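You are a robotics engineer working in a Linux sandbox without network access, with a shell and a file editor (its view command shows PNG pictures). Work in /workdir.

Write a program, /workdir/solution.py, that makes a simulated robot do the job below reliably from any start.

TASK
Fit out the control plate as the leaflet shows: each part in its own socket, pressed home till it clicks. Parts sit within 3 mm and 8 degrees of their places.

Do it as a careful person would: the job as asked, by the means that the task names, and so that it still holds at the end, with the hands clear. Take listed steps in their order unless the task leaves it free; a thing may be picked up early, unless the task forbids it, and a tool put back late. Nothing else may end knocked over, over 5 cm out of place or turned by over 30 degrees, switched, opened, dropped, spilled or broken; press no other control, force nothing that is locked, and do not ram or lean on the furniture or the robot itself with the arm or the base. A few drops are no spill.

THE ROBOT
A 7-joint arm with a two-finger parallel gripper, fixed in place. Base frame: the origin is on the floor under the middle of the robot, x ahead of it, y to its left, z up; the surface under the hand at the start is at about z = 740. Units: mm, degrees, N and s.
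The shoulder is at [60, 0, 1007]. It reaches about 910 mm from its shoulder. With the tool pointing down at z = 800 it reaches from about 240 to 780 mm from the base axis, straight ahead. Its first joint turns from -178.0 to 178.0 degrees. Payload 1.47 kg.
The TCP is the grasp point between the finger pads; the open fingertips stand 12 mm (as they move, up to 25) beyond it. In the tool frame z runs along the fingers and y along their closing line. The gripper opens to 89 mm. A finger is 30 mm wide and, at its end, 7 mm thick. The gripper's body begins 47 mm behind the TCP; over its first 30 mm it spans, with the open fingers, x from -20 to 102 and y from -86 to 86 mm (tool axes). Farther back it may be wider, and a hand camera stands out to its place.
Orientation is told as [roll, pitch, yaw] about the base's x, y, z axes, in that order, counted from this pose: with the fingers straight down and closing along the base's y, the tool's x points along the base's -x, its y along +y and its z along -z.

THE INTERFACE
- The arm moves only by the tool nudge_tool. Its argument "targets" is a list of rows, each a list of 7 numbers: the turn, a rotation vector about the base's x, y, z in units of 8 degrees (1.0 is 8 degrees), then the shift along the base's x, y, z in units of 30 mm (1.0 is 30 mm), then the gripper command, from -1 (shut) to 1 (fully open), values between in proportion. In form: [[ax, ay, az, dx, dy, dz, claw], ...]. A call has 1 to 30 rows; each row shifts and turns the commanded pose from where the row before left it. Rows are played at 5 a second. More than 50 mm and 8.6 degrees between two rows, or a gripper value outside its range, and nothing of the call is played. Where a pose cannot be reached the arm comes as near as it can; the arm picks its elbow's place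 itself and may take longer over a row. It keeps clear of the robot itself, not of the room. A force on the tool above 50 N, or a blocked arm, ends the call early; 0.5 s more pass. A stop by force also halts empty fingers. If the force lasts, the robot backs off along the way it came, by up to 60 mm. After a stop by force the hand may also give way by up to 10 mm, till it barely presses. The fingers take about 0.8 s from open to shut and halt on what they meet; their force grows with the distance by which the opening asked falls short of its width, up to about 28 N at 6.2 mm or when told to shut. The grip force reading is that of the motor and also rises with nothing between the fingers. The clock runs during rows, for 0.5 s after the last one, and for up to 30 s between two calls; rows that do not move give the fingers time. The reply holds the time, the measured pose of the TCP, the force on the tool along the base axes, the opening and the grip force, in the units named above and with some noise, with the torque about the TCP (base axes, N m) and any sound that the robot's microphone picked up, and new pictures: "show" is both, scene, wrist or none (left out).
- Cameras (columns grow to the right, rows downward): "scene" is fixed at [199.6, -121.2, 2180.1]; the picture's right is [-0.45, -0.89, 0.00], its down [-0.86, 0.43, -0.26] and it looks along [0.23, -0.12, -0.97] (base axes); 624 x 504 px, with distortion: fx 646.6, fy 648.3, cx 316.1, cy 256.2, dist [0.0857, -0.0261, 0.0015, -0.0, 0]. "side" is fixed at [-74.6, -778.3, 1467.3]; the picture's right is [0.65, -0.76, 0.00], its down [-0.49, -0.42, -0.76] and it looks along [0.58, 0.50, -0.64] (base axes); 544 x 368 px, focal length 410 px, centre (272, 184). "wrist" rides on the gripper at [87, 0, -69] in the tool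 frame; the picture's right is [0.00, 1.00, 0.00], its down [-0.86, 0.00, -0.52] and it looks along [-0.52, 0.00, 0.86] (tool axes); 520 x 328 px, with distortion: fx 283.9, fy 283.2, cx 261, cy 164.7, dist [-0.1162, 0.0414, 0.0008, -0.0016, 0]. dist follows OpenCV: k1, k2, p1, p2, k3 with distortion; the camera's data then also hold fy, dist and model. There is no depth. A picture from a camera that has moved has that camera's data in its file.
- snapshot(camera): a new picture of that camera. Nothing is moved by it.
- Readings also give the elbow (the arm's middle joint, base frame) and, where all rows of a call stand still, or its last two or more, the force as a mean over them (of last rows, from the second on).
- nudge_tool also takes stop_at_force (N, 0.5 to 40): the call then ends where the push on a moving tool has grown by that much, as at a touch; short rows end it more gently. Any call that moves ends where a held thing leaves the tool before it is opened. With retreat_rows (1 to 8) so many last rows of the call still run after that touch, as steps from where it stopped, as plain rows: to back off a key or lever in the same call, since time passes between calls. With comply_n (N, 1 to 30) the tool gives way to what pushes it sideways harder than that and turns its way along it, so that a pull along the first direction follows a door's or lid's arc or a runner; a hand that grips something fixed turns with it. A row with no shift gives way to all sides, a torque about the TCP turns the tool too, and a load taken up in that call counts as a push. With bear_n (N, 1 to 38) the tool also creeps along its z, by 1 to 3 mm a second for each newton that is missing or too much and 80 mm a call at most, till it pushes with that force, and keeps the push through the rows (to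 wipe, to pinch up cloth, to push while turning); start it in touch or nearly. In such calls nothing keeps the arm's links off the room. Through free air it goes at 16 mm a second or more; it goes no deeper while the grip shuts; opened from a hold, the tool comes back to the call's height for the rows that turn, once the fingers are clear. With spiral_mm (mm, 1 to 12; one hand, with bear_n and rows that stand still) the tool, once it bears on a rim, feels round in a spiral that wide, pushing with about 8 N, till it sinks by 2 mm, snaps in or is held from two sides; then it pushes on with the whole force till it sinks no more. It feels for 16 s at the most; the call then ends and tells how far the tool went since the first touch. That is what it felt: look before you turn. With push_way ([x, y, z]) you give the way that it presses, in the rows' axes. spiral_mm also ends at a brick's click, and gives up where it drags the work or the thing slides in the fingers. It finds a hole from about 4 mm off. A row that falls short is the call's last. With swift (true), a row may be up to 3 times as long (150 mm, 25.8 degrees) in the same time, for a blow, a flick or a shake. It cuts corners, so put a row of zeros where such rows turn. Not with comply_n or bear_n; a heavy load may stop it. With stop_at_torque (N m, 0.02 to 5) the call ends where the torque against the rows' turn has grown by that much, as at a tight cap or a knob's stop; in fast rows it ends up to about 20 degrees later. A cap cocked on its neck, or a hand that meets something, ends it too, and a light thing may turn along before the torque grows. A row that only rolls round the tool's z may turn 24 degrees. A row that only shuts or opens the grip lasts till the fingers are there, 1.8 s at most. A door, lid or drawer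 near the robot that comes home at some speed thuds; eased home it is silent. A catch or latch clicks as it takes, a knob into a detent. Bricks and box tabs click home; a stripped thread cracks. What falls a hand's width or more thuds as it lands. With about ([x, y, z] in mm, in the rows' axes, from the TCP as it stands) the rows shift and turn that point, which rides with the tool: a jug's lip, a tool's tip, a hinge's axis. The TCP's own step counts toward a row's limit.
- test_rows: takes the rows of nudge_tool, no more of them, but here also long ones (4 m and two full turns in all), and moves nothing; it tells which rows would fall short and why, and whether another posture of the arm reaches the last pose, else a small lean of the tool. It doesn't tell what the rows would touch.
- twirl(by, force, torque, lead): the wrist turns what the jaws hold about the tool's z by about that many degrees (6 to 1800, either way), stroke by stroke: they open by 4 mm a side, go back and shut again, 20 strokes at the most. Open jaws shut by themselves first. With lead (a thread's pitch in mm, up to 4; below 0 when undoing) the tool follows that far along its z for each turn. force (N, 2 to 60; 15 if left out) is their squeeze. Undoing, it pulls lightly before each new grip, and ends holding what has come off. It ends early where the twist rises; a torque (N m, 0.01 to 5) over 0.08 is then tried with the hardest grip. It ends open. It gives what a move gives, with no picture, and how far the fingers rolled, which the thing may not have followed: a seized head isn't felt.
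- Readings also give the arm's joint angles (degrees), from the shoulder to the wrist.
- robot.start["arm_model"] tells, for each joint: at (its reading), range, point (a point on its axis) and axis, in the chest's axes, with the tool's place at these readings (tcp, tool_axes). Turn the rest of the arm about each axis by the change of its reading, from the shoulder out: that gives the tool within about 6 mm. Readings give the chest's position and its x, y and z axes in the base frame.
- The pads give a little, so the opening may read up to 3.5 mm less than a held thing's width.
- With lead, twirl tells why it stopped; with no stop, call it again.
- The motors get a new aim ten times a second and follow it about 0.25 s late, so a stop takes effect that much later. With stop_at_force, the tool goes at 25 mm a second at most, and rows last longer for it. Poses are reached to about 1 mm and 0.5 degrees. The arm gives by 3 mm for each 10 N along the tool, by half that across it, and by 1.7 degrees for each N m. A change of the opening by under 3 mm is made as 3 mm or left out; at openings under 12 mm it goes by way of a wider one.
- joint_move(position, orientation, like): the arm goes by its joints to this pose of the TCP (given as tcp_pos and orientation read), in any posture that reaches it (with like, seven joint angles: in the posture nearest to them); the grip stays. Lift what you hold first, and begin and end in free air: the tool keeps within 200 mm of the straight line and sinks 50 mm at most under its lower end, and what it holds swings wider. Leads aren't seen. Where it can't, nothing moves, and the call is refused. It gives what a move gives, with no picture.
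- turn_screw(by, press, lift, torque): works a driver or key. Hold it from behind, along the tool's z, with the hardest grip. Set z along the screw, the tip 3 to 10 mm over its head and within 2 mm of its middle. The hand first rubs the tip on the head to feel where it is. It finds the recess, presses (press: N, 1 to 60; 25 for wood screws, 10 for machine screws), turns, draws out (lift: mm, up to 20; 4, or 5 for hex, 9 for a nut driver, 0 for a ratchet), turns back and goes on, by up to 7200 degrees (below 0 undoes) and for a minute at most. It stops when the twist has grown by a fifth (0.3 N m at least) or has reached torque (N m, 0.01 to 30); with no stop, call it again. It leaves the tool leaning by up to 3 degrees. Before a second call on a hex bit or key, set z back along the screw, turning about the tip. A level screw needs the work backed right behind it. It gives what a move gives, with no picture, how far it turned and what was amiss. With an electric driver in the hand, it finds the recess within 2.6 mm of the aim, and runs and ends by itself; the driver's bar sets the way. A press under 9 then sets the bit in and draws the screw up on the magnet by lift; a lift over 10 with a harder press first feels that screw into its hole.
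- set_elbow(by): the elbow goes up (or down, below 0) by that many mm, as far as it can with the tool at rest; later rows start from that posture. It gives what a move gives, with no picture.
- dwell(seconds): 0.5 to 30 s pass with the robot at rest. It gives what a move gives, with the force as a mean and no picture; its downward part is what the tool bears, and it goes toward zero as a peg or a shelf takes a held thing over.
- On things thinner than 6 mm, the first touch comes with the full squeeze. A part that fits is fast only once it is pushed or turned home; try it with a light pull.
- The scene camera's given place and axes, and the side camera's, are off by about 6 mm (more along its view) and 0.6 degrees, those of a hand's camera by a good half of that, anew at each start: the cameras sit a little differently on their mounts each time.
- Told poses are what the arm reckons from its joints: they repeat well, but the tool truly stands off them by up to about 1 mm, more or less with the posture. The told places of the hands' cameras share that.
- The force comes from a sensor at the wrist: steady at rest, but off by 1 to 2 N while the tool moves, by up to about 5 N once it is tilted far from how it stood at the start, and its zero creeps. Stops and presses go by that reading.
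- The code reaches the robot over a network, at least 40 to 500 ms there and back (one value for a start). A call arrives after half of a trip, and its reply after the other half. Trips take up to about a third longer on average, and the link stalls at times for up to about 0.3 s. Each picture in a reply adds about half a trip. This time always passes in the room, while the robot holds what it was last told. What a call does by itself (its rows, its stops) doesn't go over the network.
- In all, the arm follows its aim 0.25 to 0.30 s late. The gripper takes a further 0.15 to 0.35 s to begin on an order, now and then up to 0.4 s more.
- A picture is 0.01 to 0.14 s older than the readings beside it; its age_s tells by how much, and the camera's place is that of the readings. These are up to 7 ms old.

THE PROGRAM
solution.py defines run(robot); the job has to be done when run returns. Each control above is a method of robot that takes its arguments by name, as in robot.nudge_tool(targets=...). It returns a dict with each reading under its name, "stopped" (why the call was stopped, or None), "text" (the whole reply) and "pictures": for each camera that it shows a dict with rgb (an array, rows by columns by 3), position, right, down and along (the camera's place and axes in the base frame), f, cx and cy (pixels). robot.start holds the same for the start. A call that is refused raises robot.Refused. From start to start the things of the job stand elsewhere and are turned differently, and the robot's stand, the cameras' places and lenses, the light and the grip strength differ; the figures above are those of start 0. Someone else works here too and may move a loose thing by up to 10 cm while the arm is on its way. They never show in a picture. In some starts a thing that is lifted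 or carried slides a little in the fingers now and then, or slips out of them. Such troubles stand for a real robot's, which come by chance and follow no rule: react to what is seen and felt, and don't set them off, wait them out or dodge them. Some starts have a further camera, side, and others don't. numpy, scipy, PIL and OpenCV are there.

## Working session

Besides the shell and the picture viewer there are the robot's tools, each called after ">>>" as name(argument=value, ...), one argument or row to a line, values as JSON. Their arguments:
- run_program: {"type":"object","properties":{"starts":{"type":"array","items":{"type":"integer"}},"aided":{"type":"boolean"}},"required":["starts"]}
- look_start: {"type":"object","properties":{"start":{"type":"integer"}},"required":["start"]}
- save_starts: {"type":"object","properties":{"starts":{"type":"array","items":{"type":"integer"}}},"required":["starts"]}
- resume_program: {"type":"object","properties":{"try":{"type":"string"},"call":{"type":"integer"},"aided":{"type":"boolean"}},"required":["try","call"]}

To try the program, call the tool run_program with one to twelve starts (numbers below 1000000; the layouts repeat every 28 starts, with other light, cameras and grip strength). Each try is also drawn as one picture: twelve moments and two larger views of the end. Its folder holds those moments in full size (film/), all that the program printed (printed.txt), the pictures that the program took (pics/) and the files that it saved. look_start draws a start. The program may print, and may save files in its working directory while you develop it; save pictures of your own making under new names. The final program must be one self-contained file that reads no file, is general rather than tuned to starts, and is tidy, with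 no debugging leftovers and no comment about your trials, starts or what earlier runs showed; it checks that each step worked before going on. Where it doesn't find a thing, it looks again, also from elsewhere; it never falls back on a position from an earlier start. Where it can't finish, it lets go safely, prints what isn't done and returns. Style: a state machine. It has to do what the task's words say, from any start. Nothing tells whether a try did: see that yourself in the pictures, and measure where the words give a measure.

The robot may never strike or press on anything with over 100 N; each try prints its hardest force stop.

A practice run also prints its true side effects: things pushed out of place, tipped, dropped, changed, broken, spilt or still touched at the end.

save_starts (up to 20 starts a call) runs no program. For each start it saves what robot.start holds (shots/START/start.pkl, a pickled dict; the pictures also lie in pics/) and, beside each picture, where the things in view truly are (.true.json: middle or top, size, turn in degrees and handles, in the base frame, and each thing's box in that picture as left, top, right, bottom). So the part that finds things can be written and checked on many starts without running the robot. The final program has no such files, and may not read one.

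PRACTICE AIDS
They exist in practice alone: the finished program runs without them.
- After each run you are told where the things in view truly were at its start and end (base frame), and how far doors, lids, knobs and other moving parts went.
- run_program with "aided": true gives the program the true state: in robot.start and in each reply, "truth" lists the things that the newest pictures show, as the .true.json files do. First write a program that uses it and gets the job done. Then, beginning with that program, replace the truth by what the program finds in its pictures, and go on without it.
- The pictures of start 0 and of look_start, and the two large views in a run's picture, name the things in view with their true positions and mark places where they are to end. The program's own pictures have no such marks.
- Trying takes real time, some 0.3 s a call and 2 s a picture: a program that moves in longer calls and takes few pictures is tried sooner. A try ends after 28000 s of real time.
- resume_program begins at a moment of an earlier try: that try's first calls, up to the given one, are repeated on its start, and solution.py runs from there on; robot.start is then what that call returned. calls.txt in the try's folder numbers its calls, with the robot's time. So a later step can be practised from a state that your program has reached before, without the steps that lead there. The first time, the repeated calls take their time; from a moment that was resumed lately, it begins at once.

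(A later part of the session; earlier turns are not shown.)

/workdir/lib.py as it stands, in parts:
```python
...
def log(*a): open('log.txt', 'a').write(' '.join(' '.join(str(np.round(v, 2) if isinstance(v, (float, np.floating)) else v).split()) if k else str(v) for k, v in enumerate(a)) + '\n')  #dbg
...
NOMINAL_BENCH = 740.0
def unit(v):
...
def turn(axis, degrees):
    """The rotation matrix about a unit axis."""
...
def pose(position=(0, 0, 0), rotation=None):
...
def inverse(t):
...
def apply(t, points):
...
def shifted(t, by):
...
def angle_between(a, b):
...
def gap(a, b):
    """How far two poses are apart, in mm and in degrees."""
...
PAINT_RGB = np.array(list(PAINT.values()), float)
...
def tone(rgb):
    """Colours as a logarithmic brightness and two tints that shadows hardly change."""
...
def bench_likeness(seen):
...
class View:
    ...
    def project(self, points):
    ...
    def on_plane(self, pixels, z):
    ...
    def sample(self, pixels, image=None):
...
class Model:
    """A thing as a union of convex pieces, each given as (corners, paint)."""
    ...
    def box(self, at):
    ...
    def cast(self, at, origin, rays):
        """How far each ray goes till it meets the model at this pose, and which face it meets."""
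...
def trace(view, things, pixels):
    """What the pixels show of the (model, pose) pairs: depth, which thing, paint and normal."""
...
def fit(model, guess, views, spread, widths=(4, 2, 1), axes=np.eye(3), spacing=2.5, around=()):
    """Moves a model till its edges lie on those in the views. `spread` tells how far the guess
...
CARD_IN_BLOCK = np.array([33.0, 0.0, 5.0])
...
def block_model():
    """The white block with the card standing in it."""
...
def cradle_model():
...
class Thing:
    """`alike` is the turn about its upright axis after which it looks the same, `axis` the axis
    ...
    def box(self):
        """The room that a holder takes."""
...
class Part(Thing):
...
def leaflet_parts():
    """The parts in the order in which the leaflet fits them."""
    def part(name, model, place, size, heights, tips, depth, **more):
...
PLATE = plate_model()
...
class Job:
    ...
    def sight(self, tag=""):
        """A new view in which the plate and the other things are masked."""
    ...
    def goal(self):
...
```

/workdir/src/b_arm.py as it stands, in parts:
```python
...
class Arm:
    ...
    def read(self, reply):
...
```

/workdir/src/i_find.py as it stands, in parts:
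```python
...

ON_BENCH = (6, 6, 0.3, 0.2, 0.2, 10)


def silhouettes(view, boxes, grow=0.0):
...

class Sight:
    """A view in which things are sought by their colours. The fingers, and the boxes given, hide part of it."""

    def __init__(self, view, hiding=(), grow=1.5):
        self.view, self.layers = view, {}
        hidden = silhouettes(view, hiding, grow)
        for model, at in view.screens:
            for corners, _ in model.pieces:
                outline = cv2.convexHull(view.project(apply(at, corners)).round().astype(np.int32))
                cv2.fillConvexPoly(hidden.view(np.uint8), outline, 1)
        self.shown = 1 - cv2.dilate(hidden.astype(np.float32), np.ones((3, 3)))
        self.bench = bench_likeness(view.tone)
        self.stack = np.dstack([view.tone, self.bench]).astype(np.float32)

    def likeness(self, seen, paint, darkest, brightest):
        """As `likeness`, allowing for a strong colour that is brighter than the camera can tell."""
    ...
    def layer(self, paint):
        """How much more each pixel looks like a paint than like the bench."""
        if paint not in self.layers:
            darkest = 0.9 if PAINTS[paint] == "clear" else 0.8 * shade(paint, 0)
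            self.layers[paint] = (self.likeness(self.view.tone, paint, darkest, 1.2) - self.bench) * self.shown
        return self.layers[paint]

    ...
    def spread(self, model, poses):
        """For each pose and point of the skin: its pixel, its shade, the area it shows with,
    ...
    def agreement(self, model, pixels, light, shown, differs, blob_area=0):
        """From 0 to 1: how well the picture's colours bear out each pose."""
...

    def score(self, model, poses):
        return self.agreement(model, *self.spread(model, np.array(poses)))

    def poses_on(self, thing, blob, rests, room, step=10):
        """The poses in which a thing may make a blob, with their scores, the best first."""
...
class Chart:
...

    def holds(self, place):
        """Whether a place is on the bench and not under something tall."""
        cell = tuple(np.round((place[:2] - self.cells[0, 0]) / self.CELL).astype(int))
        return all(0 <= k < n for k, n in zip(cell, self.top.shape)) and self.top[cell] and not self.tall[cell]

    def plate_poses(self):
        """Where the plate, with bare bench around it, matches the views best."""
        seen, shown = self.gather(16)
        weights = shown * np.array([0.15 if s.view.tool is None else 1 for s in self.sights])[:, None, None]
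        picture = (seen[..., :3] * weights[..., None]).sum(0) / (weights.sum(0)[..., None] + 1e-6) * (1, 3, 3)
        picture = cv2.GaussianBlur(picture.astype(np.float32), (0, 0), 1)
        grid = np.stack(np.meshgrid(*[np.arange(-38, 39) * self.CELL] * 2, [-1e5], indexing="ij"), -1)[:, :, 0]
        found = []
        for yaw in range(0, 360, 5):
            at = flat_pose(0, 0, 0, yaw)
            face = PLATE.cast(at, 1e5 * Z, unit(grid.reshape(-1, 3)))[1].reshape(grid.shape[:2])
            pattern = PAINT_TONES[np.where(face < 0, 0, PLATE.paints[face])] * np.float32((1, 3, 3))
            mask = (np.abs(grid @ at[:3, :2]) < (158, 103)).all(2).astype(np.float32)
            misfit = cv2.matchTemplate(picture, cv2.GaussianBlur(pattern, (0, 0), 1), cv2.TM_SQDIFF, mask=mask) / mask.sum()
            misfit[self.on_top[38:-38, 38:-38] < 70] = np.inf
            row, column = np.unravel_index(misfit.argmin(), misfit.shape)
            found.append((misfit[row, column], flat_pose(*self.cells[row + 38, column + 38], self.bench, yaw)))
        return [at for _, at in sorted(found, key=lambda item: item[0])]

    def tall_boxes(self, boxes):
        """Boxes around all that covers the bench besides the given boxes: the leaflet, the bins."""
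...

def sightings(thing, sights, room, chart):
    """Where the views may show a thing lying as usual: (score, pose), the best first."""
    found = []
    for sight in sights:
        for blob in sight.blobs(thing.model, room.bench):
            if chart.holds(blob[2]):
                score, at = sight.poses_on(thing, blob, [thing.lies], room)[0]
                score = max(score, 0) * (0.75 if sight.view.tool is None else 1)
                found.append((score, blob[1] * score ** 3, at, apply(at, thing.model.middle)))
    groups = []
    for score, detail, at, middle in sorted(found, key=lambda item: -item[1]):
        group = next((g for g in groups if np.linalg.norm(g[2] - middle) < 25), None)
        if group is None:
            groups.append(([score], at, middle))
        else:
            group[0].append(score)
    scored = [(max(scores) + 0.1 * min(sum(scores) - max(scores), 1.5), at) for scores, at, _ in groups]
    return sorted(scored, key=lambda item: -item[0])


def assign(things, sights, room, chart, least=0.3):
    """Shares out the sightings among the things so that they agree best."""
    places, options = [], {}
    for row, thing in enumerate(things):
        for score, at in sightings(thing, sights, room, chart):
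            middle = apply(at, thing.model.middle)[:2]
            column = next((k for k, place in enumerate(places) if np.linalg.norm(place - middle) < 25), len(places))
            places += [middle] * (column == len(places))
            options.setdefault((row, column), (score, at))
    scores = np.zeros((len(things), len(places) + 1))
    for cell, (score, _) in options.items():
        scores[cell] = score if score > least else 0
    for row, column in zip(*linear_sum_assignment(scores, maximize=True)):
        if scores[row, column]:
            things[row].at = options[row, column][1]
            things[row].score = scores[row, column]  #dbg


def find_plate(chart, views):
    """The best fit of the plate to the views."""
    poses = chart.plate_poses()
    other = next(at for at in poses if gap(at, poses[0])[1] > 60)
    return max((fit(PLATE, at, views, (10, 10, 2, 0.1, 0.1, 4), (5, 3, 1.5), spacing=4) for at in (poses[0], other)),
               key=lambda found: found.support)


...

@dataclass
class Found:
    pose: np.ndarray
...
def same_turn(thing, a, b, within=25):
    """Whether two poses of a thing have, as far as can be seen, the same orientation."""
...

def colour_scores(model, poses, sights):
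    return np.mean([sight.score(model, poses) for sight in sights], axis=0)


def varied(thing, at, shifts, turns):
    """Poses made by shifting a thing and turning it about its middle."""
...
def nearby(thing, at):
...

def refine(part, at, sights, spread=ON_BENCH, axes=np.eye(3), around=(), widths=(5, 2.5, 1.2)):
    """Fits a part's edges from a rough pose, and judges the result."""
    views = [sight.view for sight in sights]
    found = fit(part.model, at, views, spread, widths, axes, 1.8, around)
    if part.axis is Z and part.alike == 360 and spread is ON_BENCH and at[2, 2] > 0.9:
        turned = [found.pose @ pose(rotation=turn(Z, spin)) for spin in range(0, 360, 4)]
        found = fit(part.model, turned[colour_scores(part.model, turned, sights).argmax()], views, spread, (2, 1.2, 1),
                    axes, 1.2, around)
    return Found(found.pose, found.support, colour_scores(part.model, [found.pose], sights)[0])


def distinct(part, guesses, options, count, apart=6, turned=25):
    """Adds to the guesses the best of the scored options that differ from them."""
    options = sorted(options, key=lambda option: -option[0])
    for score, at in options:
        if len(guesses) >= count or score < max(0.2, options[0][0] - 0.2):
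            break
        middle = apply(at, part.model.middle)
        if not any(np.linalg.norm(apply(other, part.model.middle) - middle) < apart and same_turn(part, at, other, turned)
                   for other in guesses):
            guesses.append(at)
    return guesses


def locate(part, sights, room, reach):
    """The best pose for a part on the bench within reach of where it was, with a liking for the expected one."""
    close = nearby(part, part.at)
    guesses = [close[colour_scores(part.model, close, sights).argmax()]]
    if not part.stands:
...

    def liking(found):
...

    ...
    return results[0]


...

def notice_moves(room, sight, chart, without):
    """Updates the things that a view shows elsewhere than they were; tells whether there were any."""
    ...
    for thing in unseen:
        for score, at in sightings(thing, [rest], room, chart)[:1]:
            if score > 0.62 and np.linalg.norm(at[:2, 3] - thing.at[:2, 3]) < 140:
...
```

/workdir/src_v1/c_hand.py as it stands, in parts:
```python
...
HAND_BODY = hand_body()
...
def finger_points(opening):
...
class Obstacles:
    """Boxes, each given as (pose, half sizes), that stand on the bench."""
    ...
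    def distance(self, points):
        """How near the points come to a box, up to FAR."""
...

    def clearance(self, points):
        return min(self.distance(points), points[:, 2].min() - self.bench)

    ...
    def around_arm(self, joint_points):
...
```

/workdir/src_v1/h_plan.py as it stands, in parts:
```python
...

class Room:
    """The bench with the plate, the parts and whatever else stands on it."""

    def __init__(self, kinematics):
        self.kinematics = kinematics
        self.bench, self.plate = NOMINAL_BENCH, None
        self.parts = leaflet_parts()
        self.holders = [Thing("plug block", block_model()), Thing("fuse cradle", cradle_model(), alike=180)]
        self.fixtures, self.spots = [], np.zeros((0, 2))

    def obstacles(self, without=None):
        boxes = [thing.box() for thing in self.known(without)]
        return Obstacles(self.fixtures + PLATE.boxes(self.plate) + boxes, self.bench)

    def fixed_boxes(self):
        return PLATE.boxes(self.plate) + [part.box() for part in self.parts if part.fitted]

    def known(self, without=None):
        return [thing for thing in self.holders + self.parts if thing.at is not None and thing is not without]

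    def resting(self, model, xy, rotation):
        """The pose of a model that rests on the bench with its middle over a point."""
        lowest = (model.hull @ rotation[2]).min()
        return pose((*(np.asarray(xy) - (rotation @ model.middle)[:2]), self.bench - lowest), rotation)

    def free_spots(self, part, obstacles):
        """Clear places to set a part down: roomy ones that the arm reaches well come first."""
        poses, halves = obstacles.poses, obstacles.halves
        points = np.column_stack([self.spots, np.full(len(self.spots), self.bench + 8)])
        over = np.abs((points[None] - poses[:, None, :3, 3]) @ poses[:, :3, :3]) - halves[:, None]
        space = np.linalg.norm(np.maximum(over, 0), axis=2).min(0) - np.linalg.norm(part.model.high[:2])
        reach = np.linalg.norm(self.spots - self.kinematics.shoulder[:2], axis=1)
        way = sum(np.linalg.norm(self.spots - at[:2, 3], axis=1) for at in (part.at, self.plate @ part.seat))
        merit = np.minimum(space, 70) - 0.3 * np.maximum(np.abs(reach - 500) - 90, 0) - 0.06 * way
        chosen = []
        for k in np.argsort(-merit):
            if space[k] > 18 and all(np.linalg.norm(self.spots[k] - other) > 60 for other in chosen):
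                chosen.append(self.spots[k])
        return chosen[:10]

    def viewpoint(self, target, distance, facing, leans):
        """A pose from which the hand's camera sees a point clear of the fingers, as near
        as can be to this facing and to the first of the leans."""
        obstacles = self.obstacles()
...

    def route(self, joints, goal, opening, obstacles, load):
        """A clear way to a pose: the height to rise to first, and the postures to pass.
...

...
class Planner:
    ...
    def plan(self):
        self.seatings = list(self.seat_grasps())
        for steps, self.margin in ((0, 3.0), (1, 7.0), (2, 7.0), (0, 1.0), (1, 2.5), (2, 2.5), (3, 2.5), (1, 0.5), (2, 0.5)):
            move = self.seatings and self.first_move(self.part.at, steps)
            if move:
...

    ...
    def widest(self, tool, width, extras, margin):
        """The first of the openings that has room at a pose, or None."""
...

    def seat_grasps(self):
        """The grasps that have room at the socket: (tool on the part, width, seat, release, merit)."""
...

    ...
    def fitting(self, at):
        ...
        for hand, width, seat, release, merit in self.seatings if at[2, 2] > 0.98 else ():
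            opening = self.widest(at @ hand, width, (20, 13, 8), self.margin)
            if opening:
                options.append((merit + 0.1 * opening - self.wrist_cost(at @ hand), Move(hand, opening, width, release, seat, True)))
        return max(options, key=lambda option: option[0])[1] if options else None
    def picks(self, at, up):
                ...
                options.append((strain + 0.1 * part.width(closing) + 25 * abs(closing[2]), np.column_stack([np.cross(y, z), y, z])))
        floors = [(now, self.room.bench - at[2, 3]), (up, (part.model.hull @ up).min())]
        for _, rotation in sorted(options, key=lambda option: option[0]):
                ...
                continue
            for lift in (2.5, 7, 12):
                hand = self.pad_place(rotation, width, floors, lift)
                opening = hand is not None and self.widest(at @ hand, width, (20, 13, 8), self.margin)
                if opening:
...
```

View /tmp/m.png

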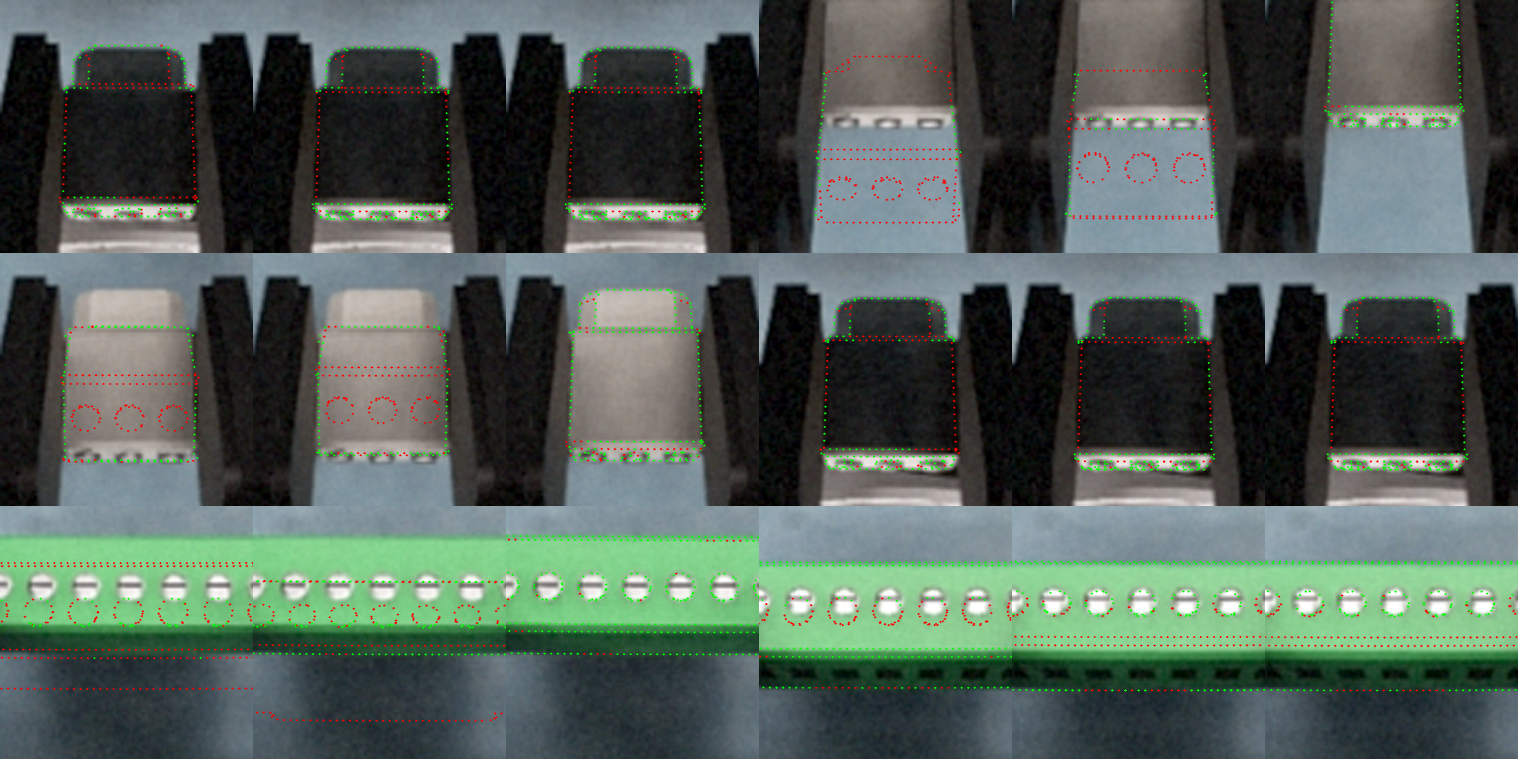

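```bash
cd /workdir && python3 - <<'EOF'
def sub(f,a,b):
    s=open(f).read(); assert s.count(a)==1,(f,a,s.count(a)); open(f,'w').write(s.replace(a,b))
def between(f,a,b,new):
    s=open(f).read(); i=s.index(a); j=s.index(b,i) if b else len(s); open(f,'w').write(s[:i]+new+s[j:])

# ---------------- obstacles
sub('src/c_hand.py','''    def clearance(self, points):''','''    def beside(self, points):
        """For each point, how far it is from the nearest box."""
        over = np.abs((points[None] - self.poses[:, None, :3, 3]) @ self.poses[:, :3, :3]) - self.halves[:, None]
        return np.linalg.norm(np.maximum(over, 0), axis=2).min(0)

    def clearance(self, points):''')

# ---------------- room
f='src/h_plan.py'
between(f,'    def __init__(self, kinematics):','    def viewpoint','''    def __init__(self, kinematics):
        self.kinematics = kinematics
        self.bench, self.plate, self.chart = NOMINAL_BENCH, None, None
        self.parts = leaflet_parts()
        self.holders = [Thing("plug block", block_model()), Thing("fuse cradle", cradle_model(), alike=180)]
        self.fixtures = []

    def known(self, without=None):
        return [thing for thing in self.holders + self.parts if thing.at is not None and thing is not without]

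    def obstacles(self, without=None):
        boxes = [thing.box() for thing in self.known(without)]
        return Obstacles(self.fixtures + PLATE.boxes(self.plate) + boxes, self.bench)

    def fitted(self):
        return [part for part in self.parts if part.fitted]

    def fixed_boxes(self):
        return PLATE.boxes(self.plate) + [part.box() for part in self.fitted()]

    def scenery(self, without=None):
        return [(PLATE, self.plate)] + [(thing.model, thing.at) for thing in self.known(without)]

    def assembly(self):
        """One model of the plate with the parts fitted so far."""
        return Model(PLATE.pieces + [(apply(part.seat, corners), paint) for part in self.fitted()
                                     for corners, paint in part.model.pieces if np.ptp(corners, axis=0).max() > 10])

    def resting(self, model, xy, rotation):
        """The pose of a model that rests on the bench with its middle over a point."""
        lowest = (model.hull @ rotation[2]).min()
        return pose((*(np.asarray(xy) - (rotation @ model.middle)[:2]), self.bench - lowest), rotation)

    def gates(self, place):
        """The points just outside the plate's side and end that are nearest to a place."""
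        x, y, _ = apply(inverse(self.plate), place)
        end, side = PLATE.high[:2] + PLATE_BERTH
        return apply(self.plate, [(x, np.copysign(side, y), 0), (np.copysign(end, x), y, 0)])

    def free_spots(self, part, obstacles):
        """Clear places to set a part down: roomy ones on its way that the arm reaches well come first."""
        spots = self.chart.spots()
        space = obstacles.beside(np.column_stack([spots, np.full(len(spots), self.bench + 8)]))
        space -= np.linalg.norm(part.model.high[:2])
        reach = np.linalg.norm(spots - self.kinematics.shoulder[:2], axis=1)
        gate = self.gates(apply(self.plate, part.seat[:3, 3]))[0]
        way = np.linalg.norm(spots - part.at[:2, 3], axis=1) + np.linalg.norm(spots - gate[:2], axis=1)
        merit = np.minimum(space, 70) - 0.3 * np.maximum(np.abs(reach - 500) - 90, 0) - 0.06 * way
        chosen = []
        for k in np.argsort(-merit):
            if space[k] > 18 and all(np.linalg.norm(spots[k] - other) > 60 for other in chosen):
                chosen.append(spots[k])
        return chosen[:10]

''')
between(f,'    def route(self','@dataclass\nclass Move','''    def tracks(self, start, goal, obstacles):
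        """Lines of points for carrying a part between two places, as (cost, points between them).
        A stretch costs more where it does not lead over the bare bench."""
        corners = [(*((PLATE.high[:2] + PLATE_BERTH) * signs), 0) for signs in itertools.product((1, -1), repeat=2)]
        nodes = np.vstack([start, goal, self.gates(start), self.gates(goal), apply(self.plate, corners)])
        nodes[:, 2] = self.bench + 8
        legs = nodes[None] - nodes[:, None]
        points = (nodes[:, None, None] + np.linspace(0, 1, 25)[:, None] * legs[:, :, None]).reshape(-1, 3)
        weights = 1 + 5 * (obstacles.beside(points) < 20) + 30 * (self.chart.inland(points) < 35)
        costs = np.linalg.norm(legs, axis=2) * weights.reshape(len(nodes), len(nodes), -1).mean(2) + 40
        tracks = [(sum(costs[leg] for leg in itertools.pairwise((0, *way, 1))), nodes[list(way)])
                  for count in range(4) for way in itertools.permutations(range(2, len(nodes)), count)]
        return [tracks[0], *sorted((track for track in tracks if track[0] < tracks[0][0]), key=lambda t: t[0])[:5]]

    def route(self, joints, goal, opening, obstacles, load):
        """A clear way to a pose: the height to rise to first, and the postures to pass.
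        `load` holds points of what is carried, in the tool's frame."""
        solve, forward = self.kinematics.solve, self.kinematics.forward
        points = np.vstack([HAND_BODY, finger_points(round(opening)), load])
        start, last = forward(joints)[0], solve(goal)
        if last is None:
            return None

        def levelled(tool, level):
            return shifted(tool, Z * (self.bench + level - apply(tool, points)[:, 2].min()))

        def raised(tool, level):
            return max(tool, levelled(tool, level), key=lambda at: at[2, 3])

        def drawn_in(tool, level):
            out = tool[:3, 3] * (1, 1, 0)
            return shifted(raised(tool, level), unit(out) * (np.clip(np.linalg.norm(out), 380, 520) - np.linalg.norm(out)))

        def along(track, level):
            lengths = np.cumsum(np.linalg.norm(np.diff([start[:3, 3], *track, goal[:3, 3]], axis=0)[:, :2], axis=1))
            return [levelled(pose(place, forward(joints + (last - joints) * length / lengths[-1])[0][:3, :3]), level)
                    for place, length in zip(track, lengths)]

        def clear(postures):
            ends = [apply(forward(q)[0], points) for q in (postures[0], postures[-1])]
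            rooms = [max(obstacles.distance(end) - 1, 3) for end in ends]
            floor = min(12, *(end[:, 2].min() - self.bench - 1 for end in ends))
            for a, b in itertools.pairwise(postures):
                for q in np.linspace(a, b, int(np.abs(b - a).max() / 2.5) + 2):
                    tool, joint_points, _ = forward(q)
                    now = apply(tool, points)
                    wanted = min(18, *(room + 0.08 * np.abs(now - end).max() for room, end in zip(rooms, ends)))
                    if (obstacles.distance(now) < wanted or now[:, 2].min() < self.bench + floor
                            or obstacles.around_arm(joint_points) < 0):
                        return False
            return True

        if len(load):
            ways = [(cost + 5 * level, track, level) for level in (25, 40, 55, 70, 90, 130)
                    for cost, track in self.tracks(start[:3, 3], goal[:3, 3], obstacles)]
            ways = [way[1:] for way in sorted(ways, key=lambda way: way[0])]
        else:
            ways = [((), level) for level in (90, 130)]
        for track, level in ways + [(None, 110), ((), 200), (None, 150), (None, 200), ((), 290), (None, 290)]:
            between = [drawn_in(tool, level) for tool in (start, goal)] if track is None else along(track, level)
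            tools = [raised(start, level), *between, raised(goal, level)]
            postures = [joints if tool is start else solve(tool) for tool in tools]
            if all(q is not None for q in postures) and clear(postures):
                if len(load): log("   route", level, "in" if track is None else apply(inverse(self.plate), np.array([start[:3, 3], *track, goal[:3, 3]]))[:, :2].round().tolist())  #dbg
                return tools[0][2, 3] - start[2, 3], postures[1:]
        return None


''')
sub(f,'''class Room:''','''PLATE_BERTH = 45.0


class Room:''')
sub(f,'''            ways = [(cost + 5 * level, track, level) for level in (25, 40, 55, 70, 90, 130)
                    for cost, track in self.tracks(start[:3, 3], goal[:3, 3], obstacles)]''','''            ways = [(cost + 5 * level, track, level) for cost, track in self.tracks(start[:3, 3], goal[:3, 3], obstacles)
                    for level in (25, 40, 55, 70, 90, 130)]''')
# ---------------- planner
sub(f,'''        for steps, self.margin in ((0, 3.0), (1, 7.0), (2, 7.0), (0, 1.0), (1, 2.5), (2, 2.5), (3, 2.5), (1, 0.5), (2, 0.5)):''',
'''        for steps, self.margin in ((0, 3.0), (1, 7.0), (2, 7.0), (0, 1.0), (1, 2.5), (2, 2.5), (3, 2.5),
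                                   (0, 0.3), (1, 0.3), (2, 0.3), (3, 0.3)):''')
sub(f,'''            opening = self.widest(at @ hand, width, (20, 13, 8), self.margin)
            if opening:
                options''','''            opening = self.opening(at @ hand, width)
            if opening:
                options''')
sub(f,'''opening = hand is not None and self.widest(at @ hand, width, (20, 13, 8), self.margin)''','''opening = hand is not None and self.opening(at @ hand, width)''')
sub(f,'''    def seat_grasps(self):''','''    def opening(self, tool, width):
        return self.widest(tool, width, (20, 13, 8) if self.margin > 0.5 else (8, 4), self.margin)

    def seat_grasps(self):''')
sub(f,'''floors = [(now, self.room.bench - at[2, 3]), (up, (part.model.hull @ up).min())]''','''floors = [(way, (part.model.hull @ way).min()) for way in (now, up)]''')
sub(f,"for lift in (2.5, 7, 12):","for lift in (2.5, 6, 10, 15):")

# ---------------- finder
f='src/i_find.py'
sub(f,'''ON_BENCH = (6, 6, 0.3, 0.2, 0.2, 10)
''','''ON_BENCH = (6, 6, 0.3, 0.2, 0.2, 10)
ANYHOW = (4, 4, 4, 10, 10, 10)
''')
sub(f,'''class Sight:
    """A view in which things are sought by their colours. The fingers, and the boxes given, hide part of it."""

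    def __init__(self, view, hiding=(), grow=1.5):''','''def scenery_likeness(view, scenery):
    """How well each pixel agrees with what the (model, pose) pairs would show at or next to it."""
    grid = np.stack(np.meshgrid(np.arange(0.5, view.width, 2), np.arange(0.5, view.height, 2)), -1)
    paints = trace(view, scenery, grid.reshape(-1, 2))[2].reshape(grid.shape[:2]).astype(np.uint8)
    paints = cv2.resize(paints, (view.width, view.height), interpolation=cv2.INTER_NEAREST)
    alike = np.zeros(paints.shape)
    for paint in np.unique(paints):
        near = cv2.dilate((paints == paint).astype(np.uint8), np.ones((3, 3))) > 0
        seen = view.tone[near]
        alike[near] = np.maximum(alike[near], likeness(seen, PAINT_RGB[paint], 0.35, 1.1) if paint else bench_likeness(seen))
    return alike


class Sight:
    """A view in which things are sought by their colours, against the bench or the scenery given.
    The fingers, and the boxes given, hide part of it."""

    def __init__(self, view, hiding=(), grow=1.5, scenery=None):''')
sub(f,'''        self.bench = bench_likeness(view.tone)
        self.stack = np.dstack([view.tone, self.bench])''','''        self.ground = bench_likeness(view.tone) if scenery is None else scenery_likeness(view, scenery)
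        self.stack = np.dstack([view.tone, self.ground])''')
sub(f,'''looks like a paint than like the bench."""''','''looks like a paint than like the background."""''')
sub(f,"darkest, 1.2) - self.bench) * self.shown","darkest, 1.2) - self.ground) * self.shown")
sub(f,'''    def score(self, model, poses):
        return self.agreement(model, *self.spread(model, np.array(poses)))''','''    def score(self, model, poses, whole=False):
        """The agreement for each pose; if `whole`, a pose that covers less of the picture scores less."""
        pixels, light, shown, differs = self.spread(model, np.array(poses))
        return self.agreement(model, pixels, light, shown, differs, whole * (shown * differs).sum(1).max())''')
between(f,'    def holds(self, place):','    def plate_poses','''    def cell(self, places):
        index = np.round((places[..., :2] - self.cells[0, 0]) / self.CELL).astype(int)
        return tuple(np.clip(index, 0, np.array(self.top.shape) - 1).T)

    def inland(self, places):
        """How far places are from the bench's edge."""
        return self.on_top[self.cell(places)]

    def holds(self, place):
        """Whether a place is on the bench and not under something tall."""
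        return self.inland(place) > self.CELL and not self.tall[self.cell(place)]

''')
sub(f,"    def plate_poses(self):","    def plate_poses(self, model):")
sub(f,"face = PLATE.cast(at, 1e5","face = model.cast(at, 1e5")
sub(f,"np.where(face < 0, 0, PLATE.paints[face])","np.where(face < 0, 0, model.paints[face])")
sub(f,"def sightings(thing, sights, room, chart):","def sightings(thing, sights, room):")
sub(f,"if chart.holds(blob[2]):","if room.chart.holds(blob[2]):")
sub(f,"def assign(things, sights, room, chart, least=0.3):","def assign(things, sights, room, least=0.3):")
sub(f,"for score, at in sightings(thing, sights, room, chart):","for score, at in sightings(thing, sights, room):")
between(f,'def find_plate(','@dataclass\nclass Found','''def find_plate(room, views):
    """The best fit of the plate, with what is fitted on it, to the views."""
    model = room.assembly()
    poses = room.chart.plate_poses(model)
    guesses = [poses[0], next(at for at in poses if gap(at, poses[0])[1] > 60)] + [room.plate] * (room.plate is not None)
    return max((fit(model, at, views, (10, 10, 2, 0.1, 0.1, 4), (5, 3, 1.5), spacing=4) for at in guesses),
               key=lambda found: found.support)


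def take_stock(room, views):
    """Enters in the room the loose things and the obstacles that views from high above show."""
    def known_boxes():
        return [thing.box() for thing in room.known()]

    sights = [Sight(view, room.fixed_boxes()) for view in views]
    assign([holder for holder in room.holders if holder.at is None], sights, room, 0.45)
    card = next(part for part in room.parts if not part.stands)
    if card.at is None and not card.dropped and room.holders[0].at is not None:
        card.at = room.holders[0].at @ pose(CARD_IN_BLOCK)
    room.chart.tall_boxes([PLATE.box(room.plate)] + known_boxes())
    sights = [Sight(view, room.fixed_boxes() + known_boxes()) for view in views]
    assign([part for part in room.parts if part.at is None and (part.stands or part.dropped)], sights, room)
    room.fixtures = room.chart.tall_boxes([PLATE.box(room.plate)] + known_boxes())


''')
sub(f,'''def colour_scores(model, poses, sights):
    return np.mean([sight.score(model, poses) for sight in sights], axis=0)''','''def colour_scores(model, poses, sights, whole=False):
    return np.mean([sight.score(model, poses, whole) for sight in sights], axis=0)''')
between(f,'def refine(part','def distinct','''def rolled_up(part, at):
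    """The pose of a round part that lies on its side, rolled till its usual side is upward."""
    if part.axis is None or abs(at[2, :3] @ part.axis) > 0.9:
        return at
    options = [at @ pose(part.model.middle, turn(part.axis, roll)) @ pose(-part.model.middle) for roll in range(360)]
    return max(options, key=lambda option: option[2, :3] @ (Z if part.axis is X else X))


def read_key(part, at, sights):
    """The pose turned about the part's own axis to agree with its label or pointer, where these show."""
    views = [sight.view for sight in sights if unit(sight.view.pose[:3, 3] - at[:3, 3]) @ at[:3, 2] > 0.55]
    if views and part.letters is not None:
        inked, blank = (sum(view.sample(view.project(apply(at, part.letters * (1, side, 1))), view.tone)[:, 0].mean()
                            for view in views) for side in (1, -1))
        read_key.margin = blank - inked  #dbg
        return at @ pose(rotation=turn(Z, 180 * (inked > blank + 0.03)))
    if views and part.axis is Z and part.alike == 360:
        turned = [at @ pose(rotation=turn(Z, spin)) for spin in range(0, 360, 4)]
        at = turned[colour_scores(part.model, turned, sights).argmax()]
        return fit(part.model, at, views, (0.5, 0.5, 0.3, 0.2, 0.2, 10), (2, 1.2, 1), at[:3, :3], 1.2).pose
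    return at


def refine(part, at, sights, spread=ON_BENCH, axes=np.eye(3), around=(), widths=(5, 2.5, 1.2)):
    """Fits a part's edges from a rough pose, and judges the result."""
    found = fit(part.model, at, [sight.view for sight in sights], spread, widths, axes, 1.8, around)
    return Found(found.pose, found.support, colour_scores(part.model, [found.pose], sights)[0])


''')
between(f,'def locate(part','def notice_moves','''def tumbles(part, sights, room, blobs):
    """Rough poses, with their scores, of a part that lies anyhow on other things and makes one of the blobs."""
    model, random = part.model, np.random.default_rng(0)
    turns = Rotation.random(900, random_state=0).as_matrix()

    def scored(middles, rotations):
        poses = np.array([pose(middle - rotation @ model.middle, rotation) for middle, rotation in zip(middles, rotations)])
        return poses, colour_scores(model, poses, sights, whole=True)

    places = np.array([view.on_plane(pixel, room.bench + height) for view, pixel in blobs for height in range(8, 90, 7)])
    if not len(places):
        return []
    merit = scored(np.repeat(places, 12, axis=0), np.tile(turns[:12], (len(places), 1, 1)))[1].reshape(-1, 12).mean(1)
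    first = places[merit.argmax()]
    second = places[np.where(np.linalg.norm(places - first, axis=1) > 30, merit, -1).argmax()]
    poses, scores = scored(np.repeat([first, second], len(turns), axis=0), np.tile(turns, (2, 1, 1)))
    for size in (1, 0.7, 0.4):
        best = np.repeat(poses[np.argsort(-scores)[:30]], 20, axis=0) if size == 1 else np.repeat(poses, 20, axis=0)
        noise = size * random.normal(size=(len(best), 6)) * (np.arange(len(best)) % 20 > 0)[:, None]
        poses, scores = scored(best[:, :3, :3] @ model.middle + best[:, :3, 3] + 3 * noise[:, :3],
                               Rotation.from_rotvec(0.15 * noise[:, 3:]).as_matrix() @ best[:, :3, :3])
        kept = scores.reshape(-1, 20).argmax(1) + np.arange(0, len(scores), 20)
        poses, scores = poses[kept], scores[kept]
    return list(zip(scores, poses))


def locate(part, sights, room, reach):
    """The best pose for a part within reach of where it was, with a liking for the expected one.
    One that was dropped may lie on other things, which takes two views to tell."""
    scenery = room.scenery(part) if part.dropped else ()
    close = nearby(part, part.at)
    guesses = [part.at, close[colour_scores(part.model, close, sights).argmax()]]
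    if not part.stands:
        guesses += [at @ pose(rotation=turn(Z, 180)) for at in guesses]
    rests = [rest for rest in part.rests() if part.stands or abs(rest[2, 2]) < 0.5]
    blobs = [(sight, blob) for sight in sights for blob in sight.blobs(part.model, room.bench)
             if np.linalg.norm(blob[2][:2] - part.at[:2, 3]) < reach]
    options = [option for sight, blob in blobs for option in sight.poses_on(part, blob, rests, room)]
    results = [refine(part, at, sights, around=scenery) for at in distinct(part, guesses, options, 13)]
    if part.dropped and len(sights) > 1:
        seat = room.plate @ part.seat
        guesses = [shifted(seat, Z * part.depth * share) @ pose(rotation=turn(Z, spin))
                   for share in (0.3, 1) for spin in (0, 180) if gap(seat, part.at)[0] < reach]
        options = tumbles(part, sights, room, [(sight.view, blob[0]) for sight, blob in blobs])
        results += [refine(part, at, sights, ANYHOW, around=scenery, widths=(5, 3, 2, 1.2))
                    for at in guesses + distinct(part, [], options, 10, 5, 18)]

    def liking(found):
        usual = found.pose[2, :3] @ part.lies[2] > 0.9 and not part.dropped
        expected = part.known and same_turn(part, found.pose, part.at)
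        lowest, level = apply(found.pose, part.model.hull)[:, 2].min() - room.bench, np.abs(found.pose[2, :3]).max() > 0.9999
        return (found.merit + 0.07 * usual + 0.1 * expected - 0.04 * (found.pose[2, 2] < -0.9)
                + 0.08 * (level and abs(lowest) < 1) + 0.05 * min(lowest + 2, 0))

    results.sort(key=liking, reverse=True)
    locate.results = results  #dbg
    results[0].pose = rolled_up(part, read_key(part, results[0].pose, sights))
    return results[0]


def confirm(part, sight, room):
    """The part's pose where it is still about where it was measured, else the best one around there."""
    found = refine(part, part.at, [sight], (2, 2, 0.3, 0.2, 0.2, 3), around=room.scenery(part) if part.dropped else (),
                   widths=(3, 1.5, 1))
    locate.results = [found]  #dbg
    if found.convincing and found.support > 0.55 or (part.dropped and found.support > 0.45 and found.colour > 0.2):
        return Found(read_key(part, found.pose, [sight]), max(found.support, 0.55), max(found.colour, 0.55))
    return locate(part, [sight], room, 130)


def locate_in_hand(part, at, sight, room):
    """The pose of a held part, which may have slid along the pads or turned between them."""
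    axes = sight.view.tool[:3, :3]
    shifts = [axes @ (dx, 0, dz) for dx in range(-12, 13, 3) for dz in range(-9, 16, 3)]
    poses = varied(part, at, shifts, [turn(axes[:, 1], pitch) for pitch in range(-32, 33, 8)])
    guesses = distinct(part, [at], list(zip(sight.score(part.model, poses), poses)), 9, 3.5, 9)
    results = [refine(part, guess, [sight], (2.5, 0.3, 2, 0.5, 4, 0.5), axes, [(PLATE, room.plate)], (4, 2.5, 1.5, 1))
               for guess in guesses]
    return max(results, key=lambda found: 1.4 * found.support + 0.6 * found.colour - 0.007 * sum(gap(found.pose, at)))


def seating(part, seat, sights, room):
    """How high a part stands over its seat and how far it leans, with the fit that tells so."""
    around = [(PLATE, room.plate)] + [(other.model, other.at) for other in room.fitted() if other is not part]
    results = [refine(part, shifted(seat, Z * height), sights, (0.5, 0.5, 3, 3, 3, 1.5), around=around, widths=(4, 2, 1))
               for height in (0, 3.5, part.depth)]
    found = max(results, key=lambda found: found.merit - 0.01 * (found.pose[2, 3] - seat[2, 3]))
    return found.pose[2, 3] - seat[2, 3], angle_between(found.pose[:3, 2] if part.axis is not X else
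                                                        np.cross(found.pose[:3, 0], seat[:3, 1]), Z), found


''')
sub(f,"def notice_moves(room, sight, chart, without):","def notice_moves(room, sight, without):")
sub(f,"sightings(thing, [rest], room, chart)[:1]","sightings(thing, [rest], room)[:1]")
EOF
```

```text
(no output)
```

```bash
cd /workdir && wc -l src/*.py && cat build.py
```

```text
    94 src/a_geom.py
   158 src/b_arm.py
    82 src/c_hand.py
   125 src/d_view.py
   276 src/e_model.py
   106 src/f_things.py
    94 src/g_parts.py
   309 src/h_plan.py
   449 src/i_find.py
   451 src/z_main.py
  2144 total
"""build.py [final|lib|X.py]: src -> solution.py (dev: keeps #dbg lines and src/dev_*.py; final: strips them)"""
import sys,glob,re
mode=sys.argv[1] if len(sys.argv)>1 else 'dev'
mods=sorted(glob.glob('/workdir/src/[a-z]_*.py'))
txt='\n\n'.join(open(m).read().strip('\n')+'\n' for m in mods)
open('/workdir/lib.py','w').write(txt)
if mode=='final':
    txt=''.join(l for l in txt.splitlines(True) if not l.rstrip().endswith('#dbg')).replace(' as refusal:',':')
    txt=re.sub(r'\n{4,}','\n\n\n',txt)
elif mode.endswith('.py'):
    for f in sys.argv[1:]: txt+='\n\n'+open(f).read()
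if mode!='lib': open('/workdir/solution.py','w').write(txt)
```

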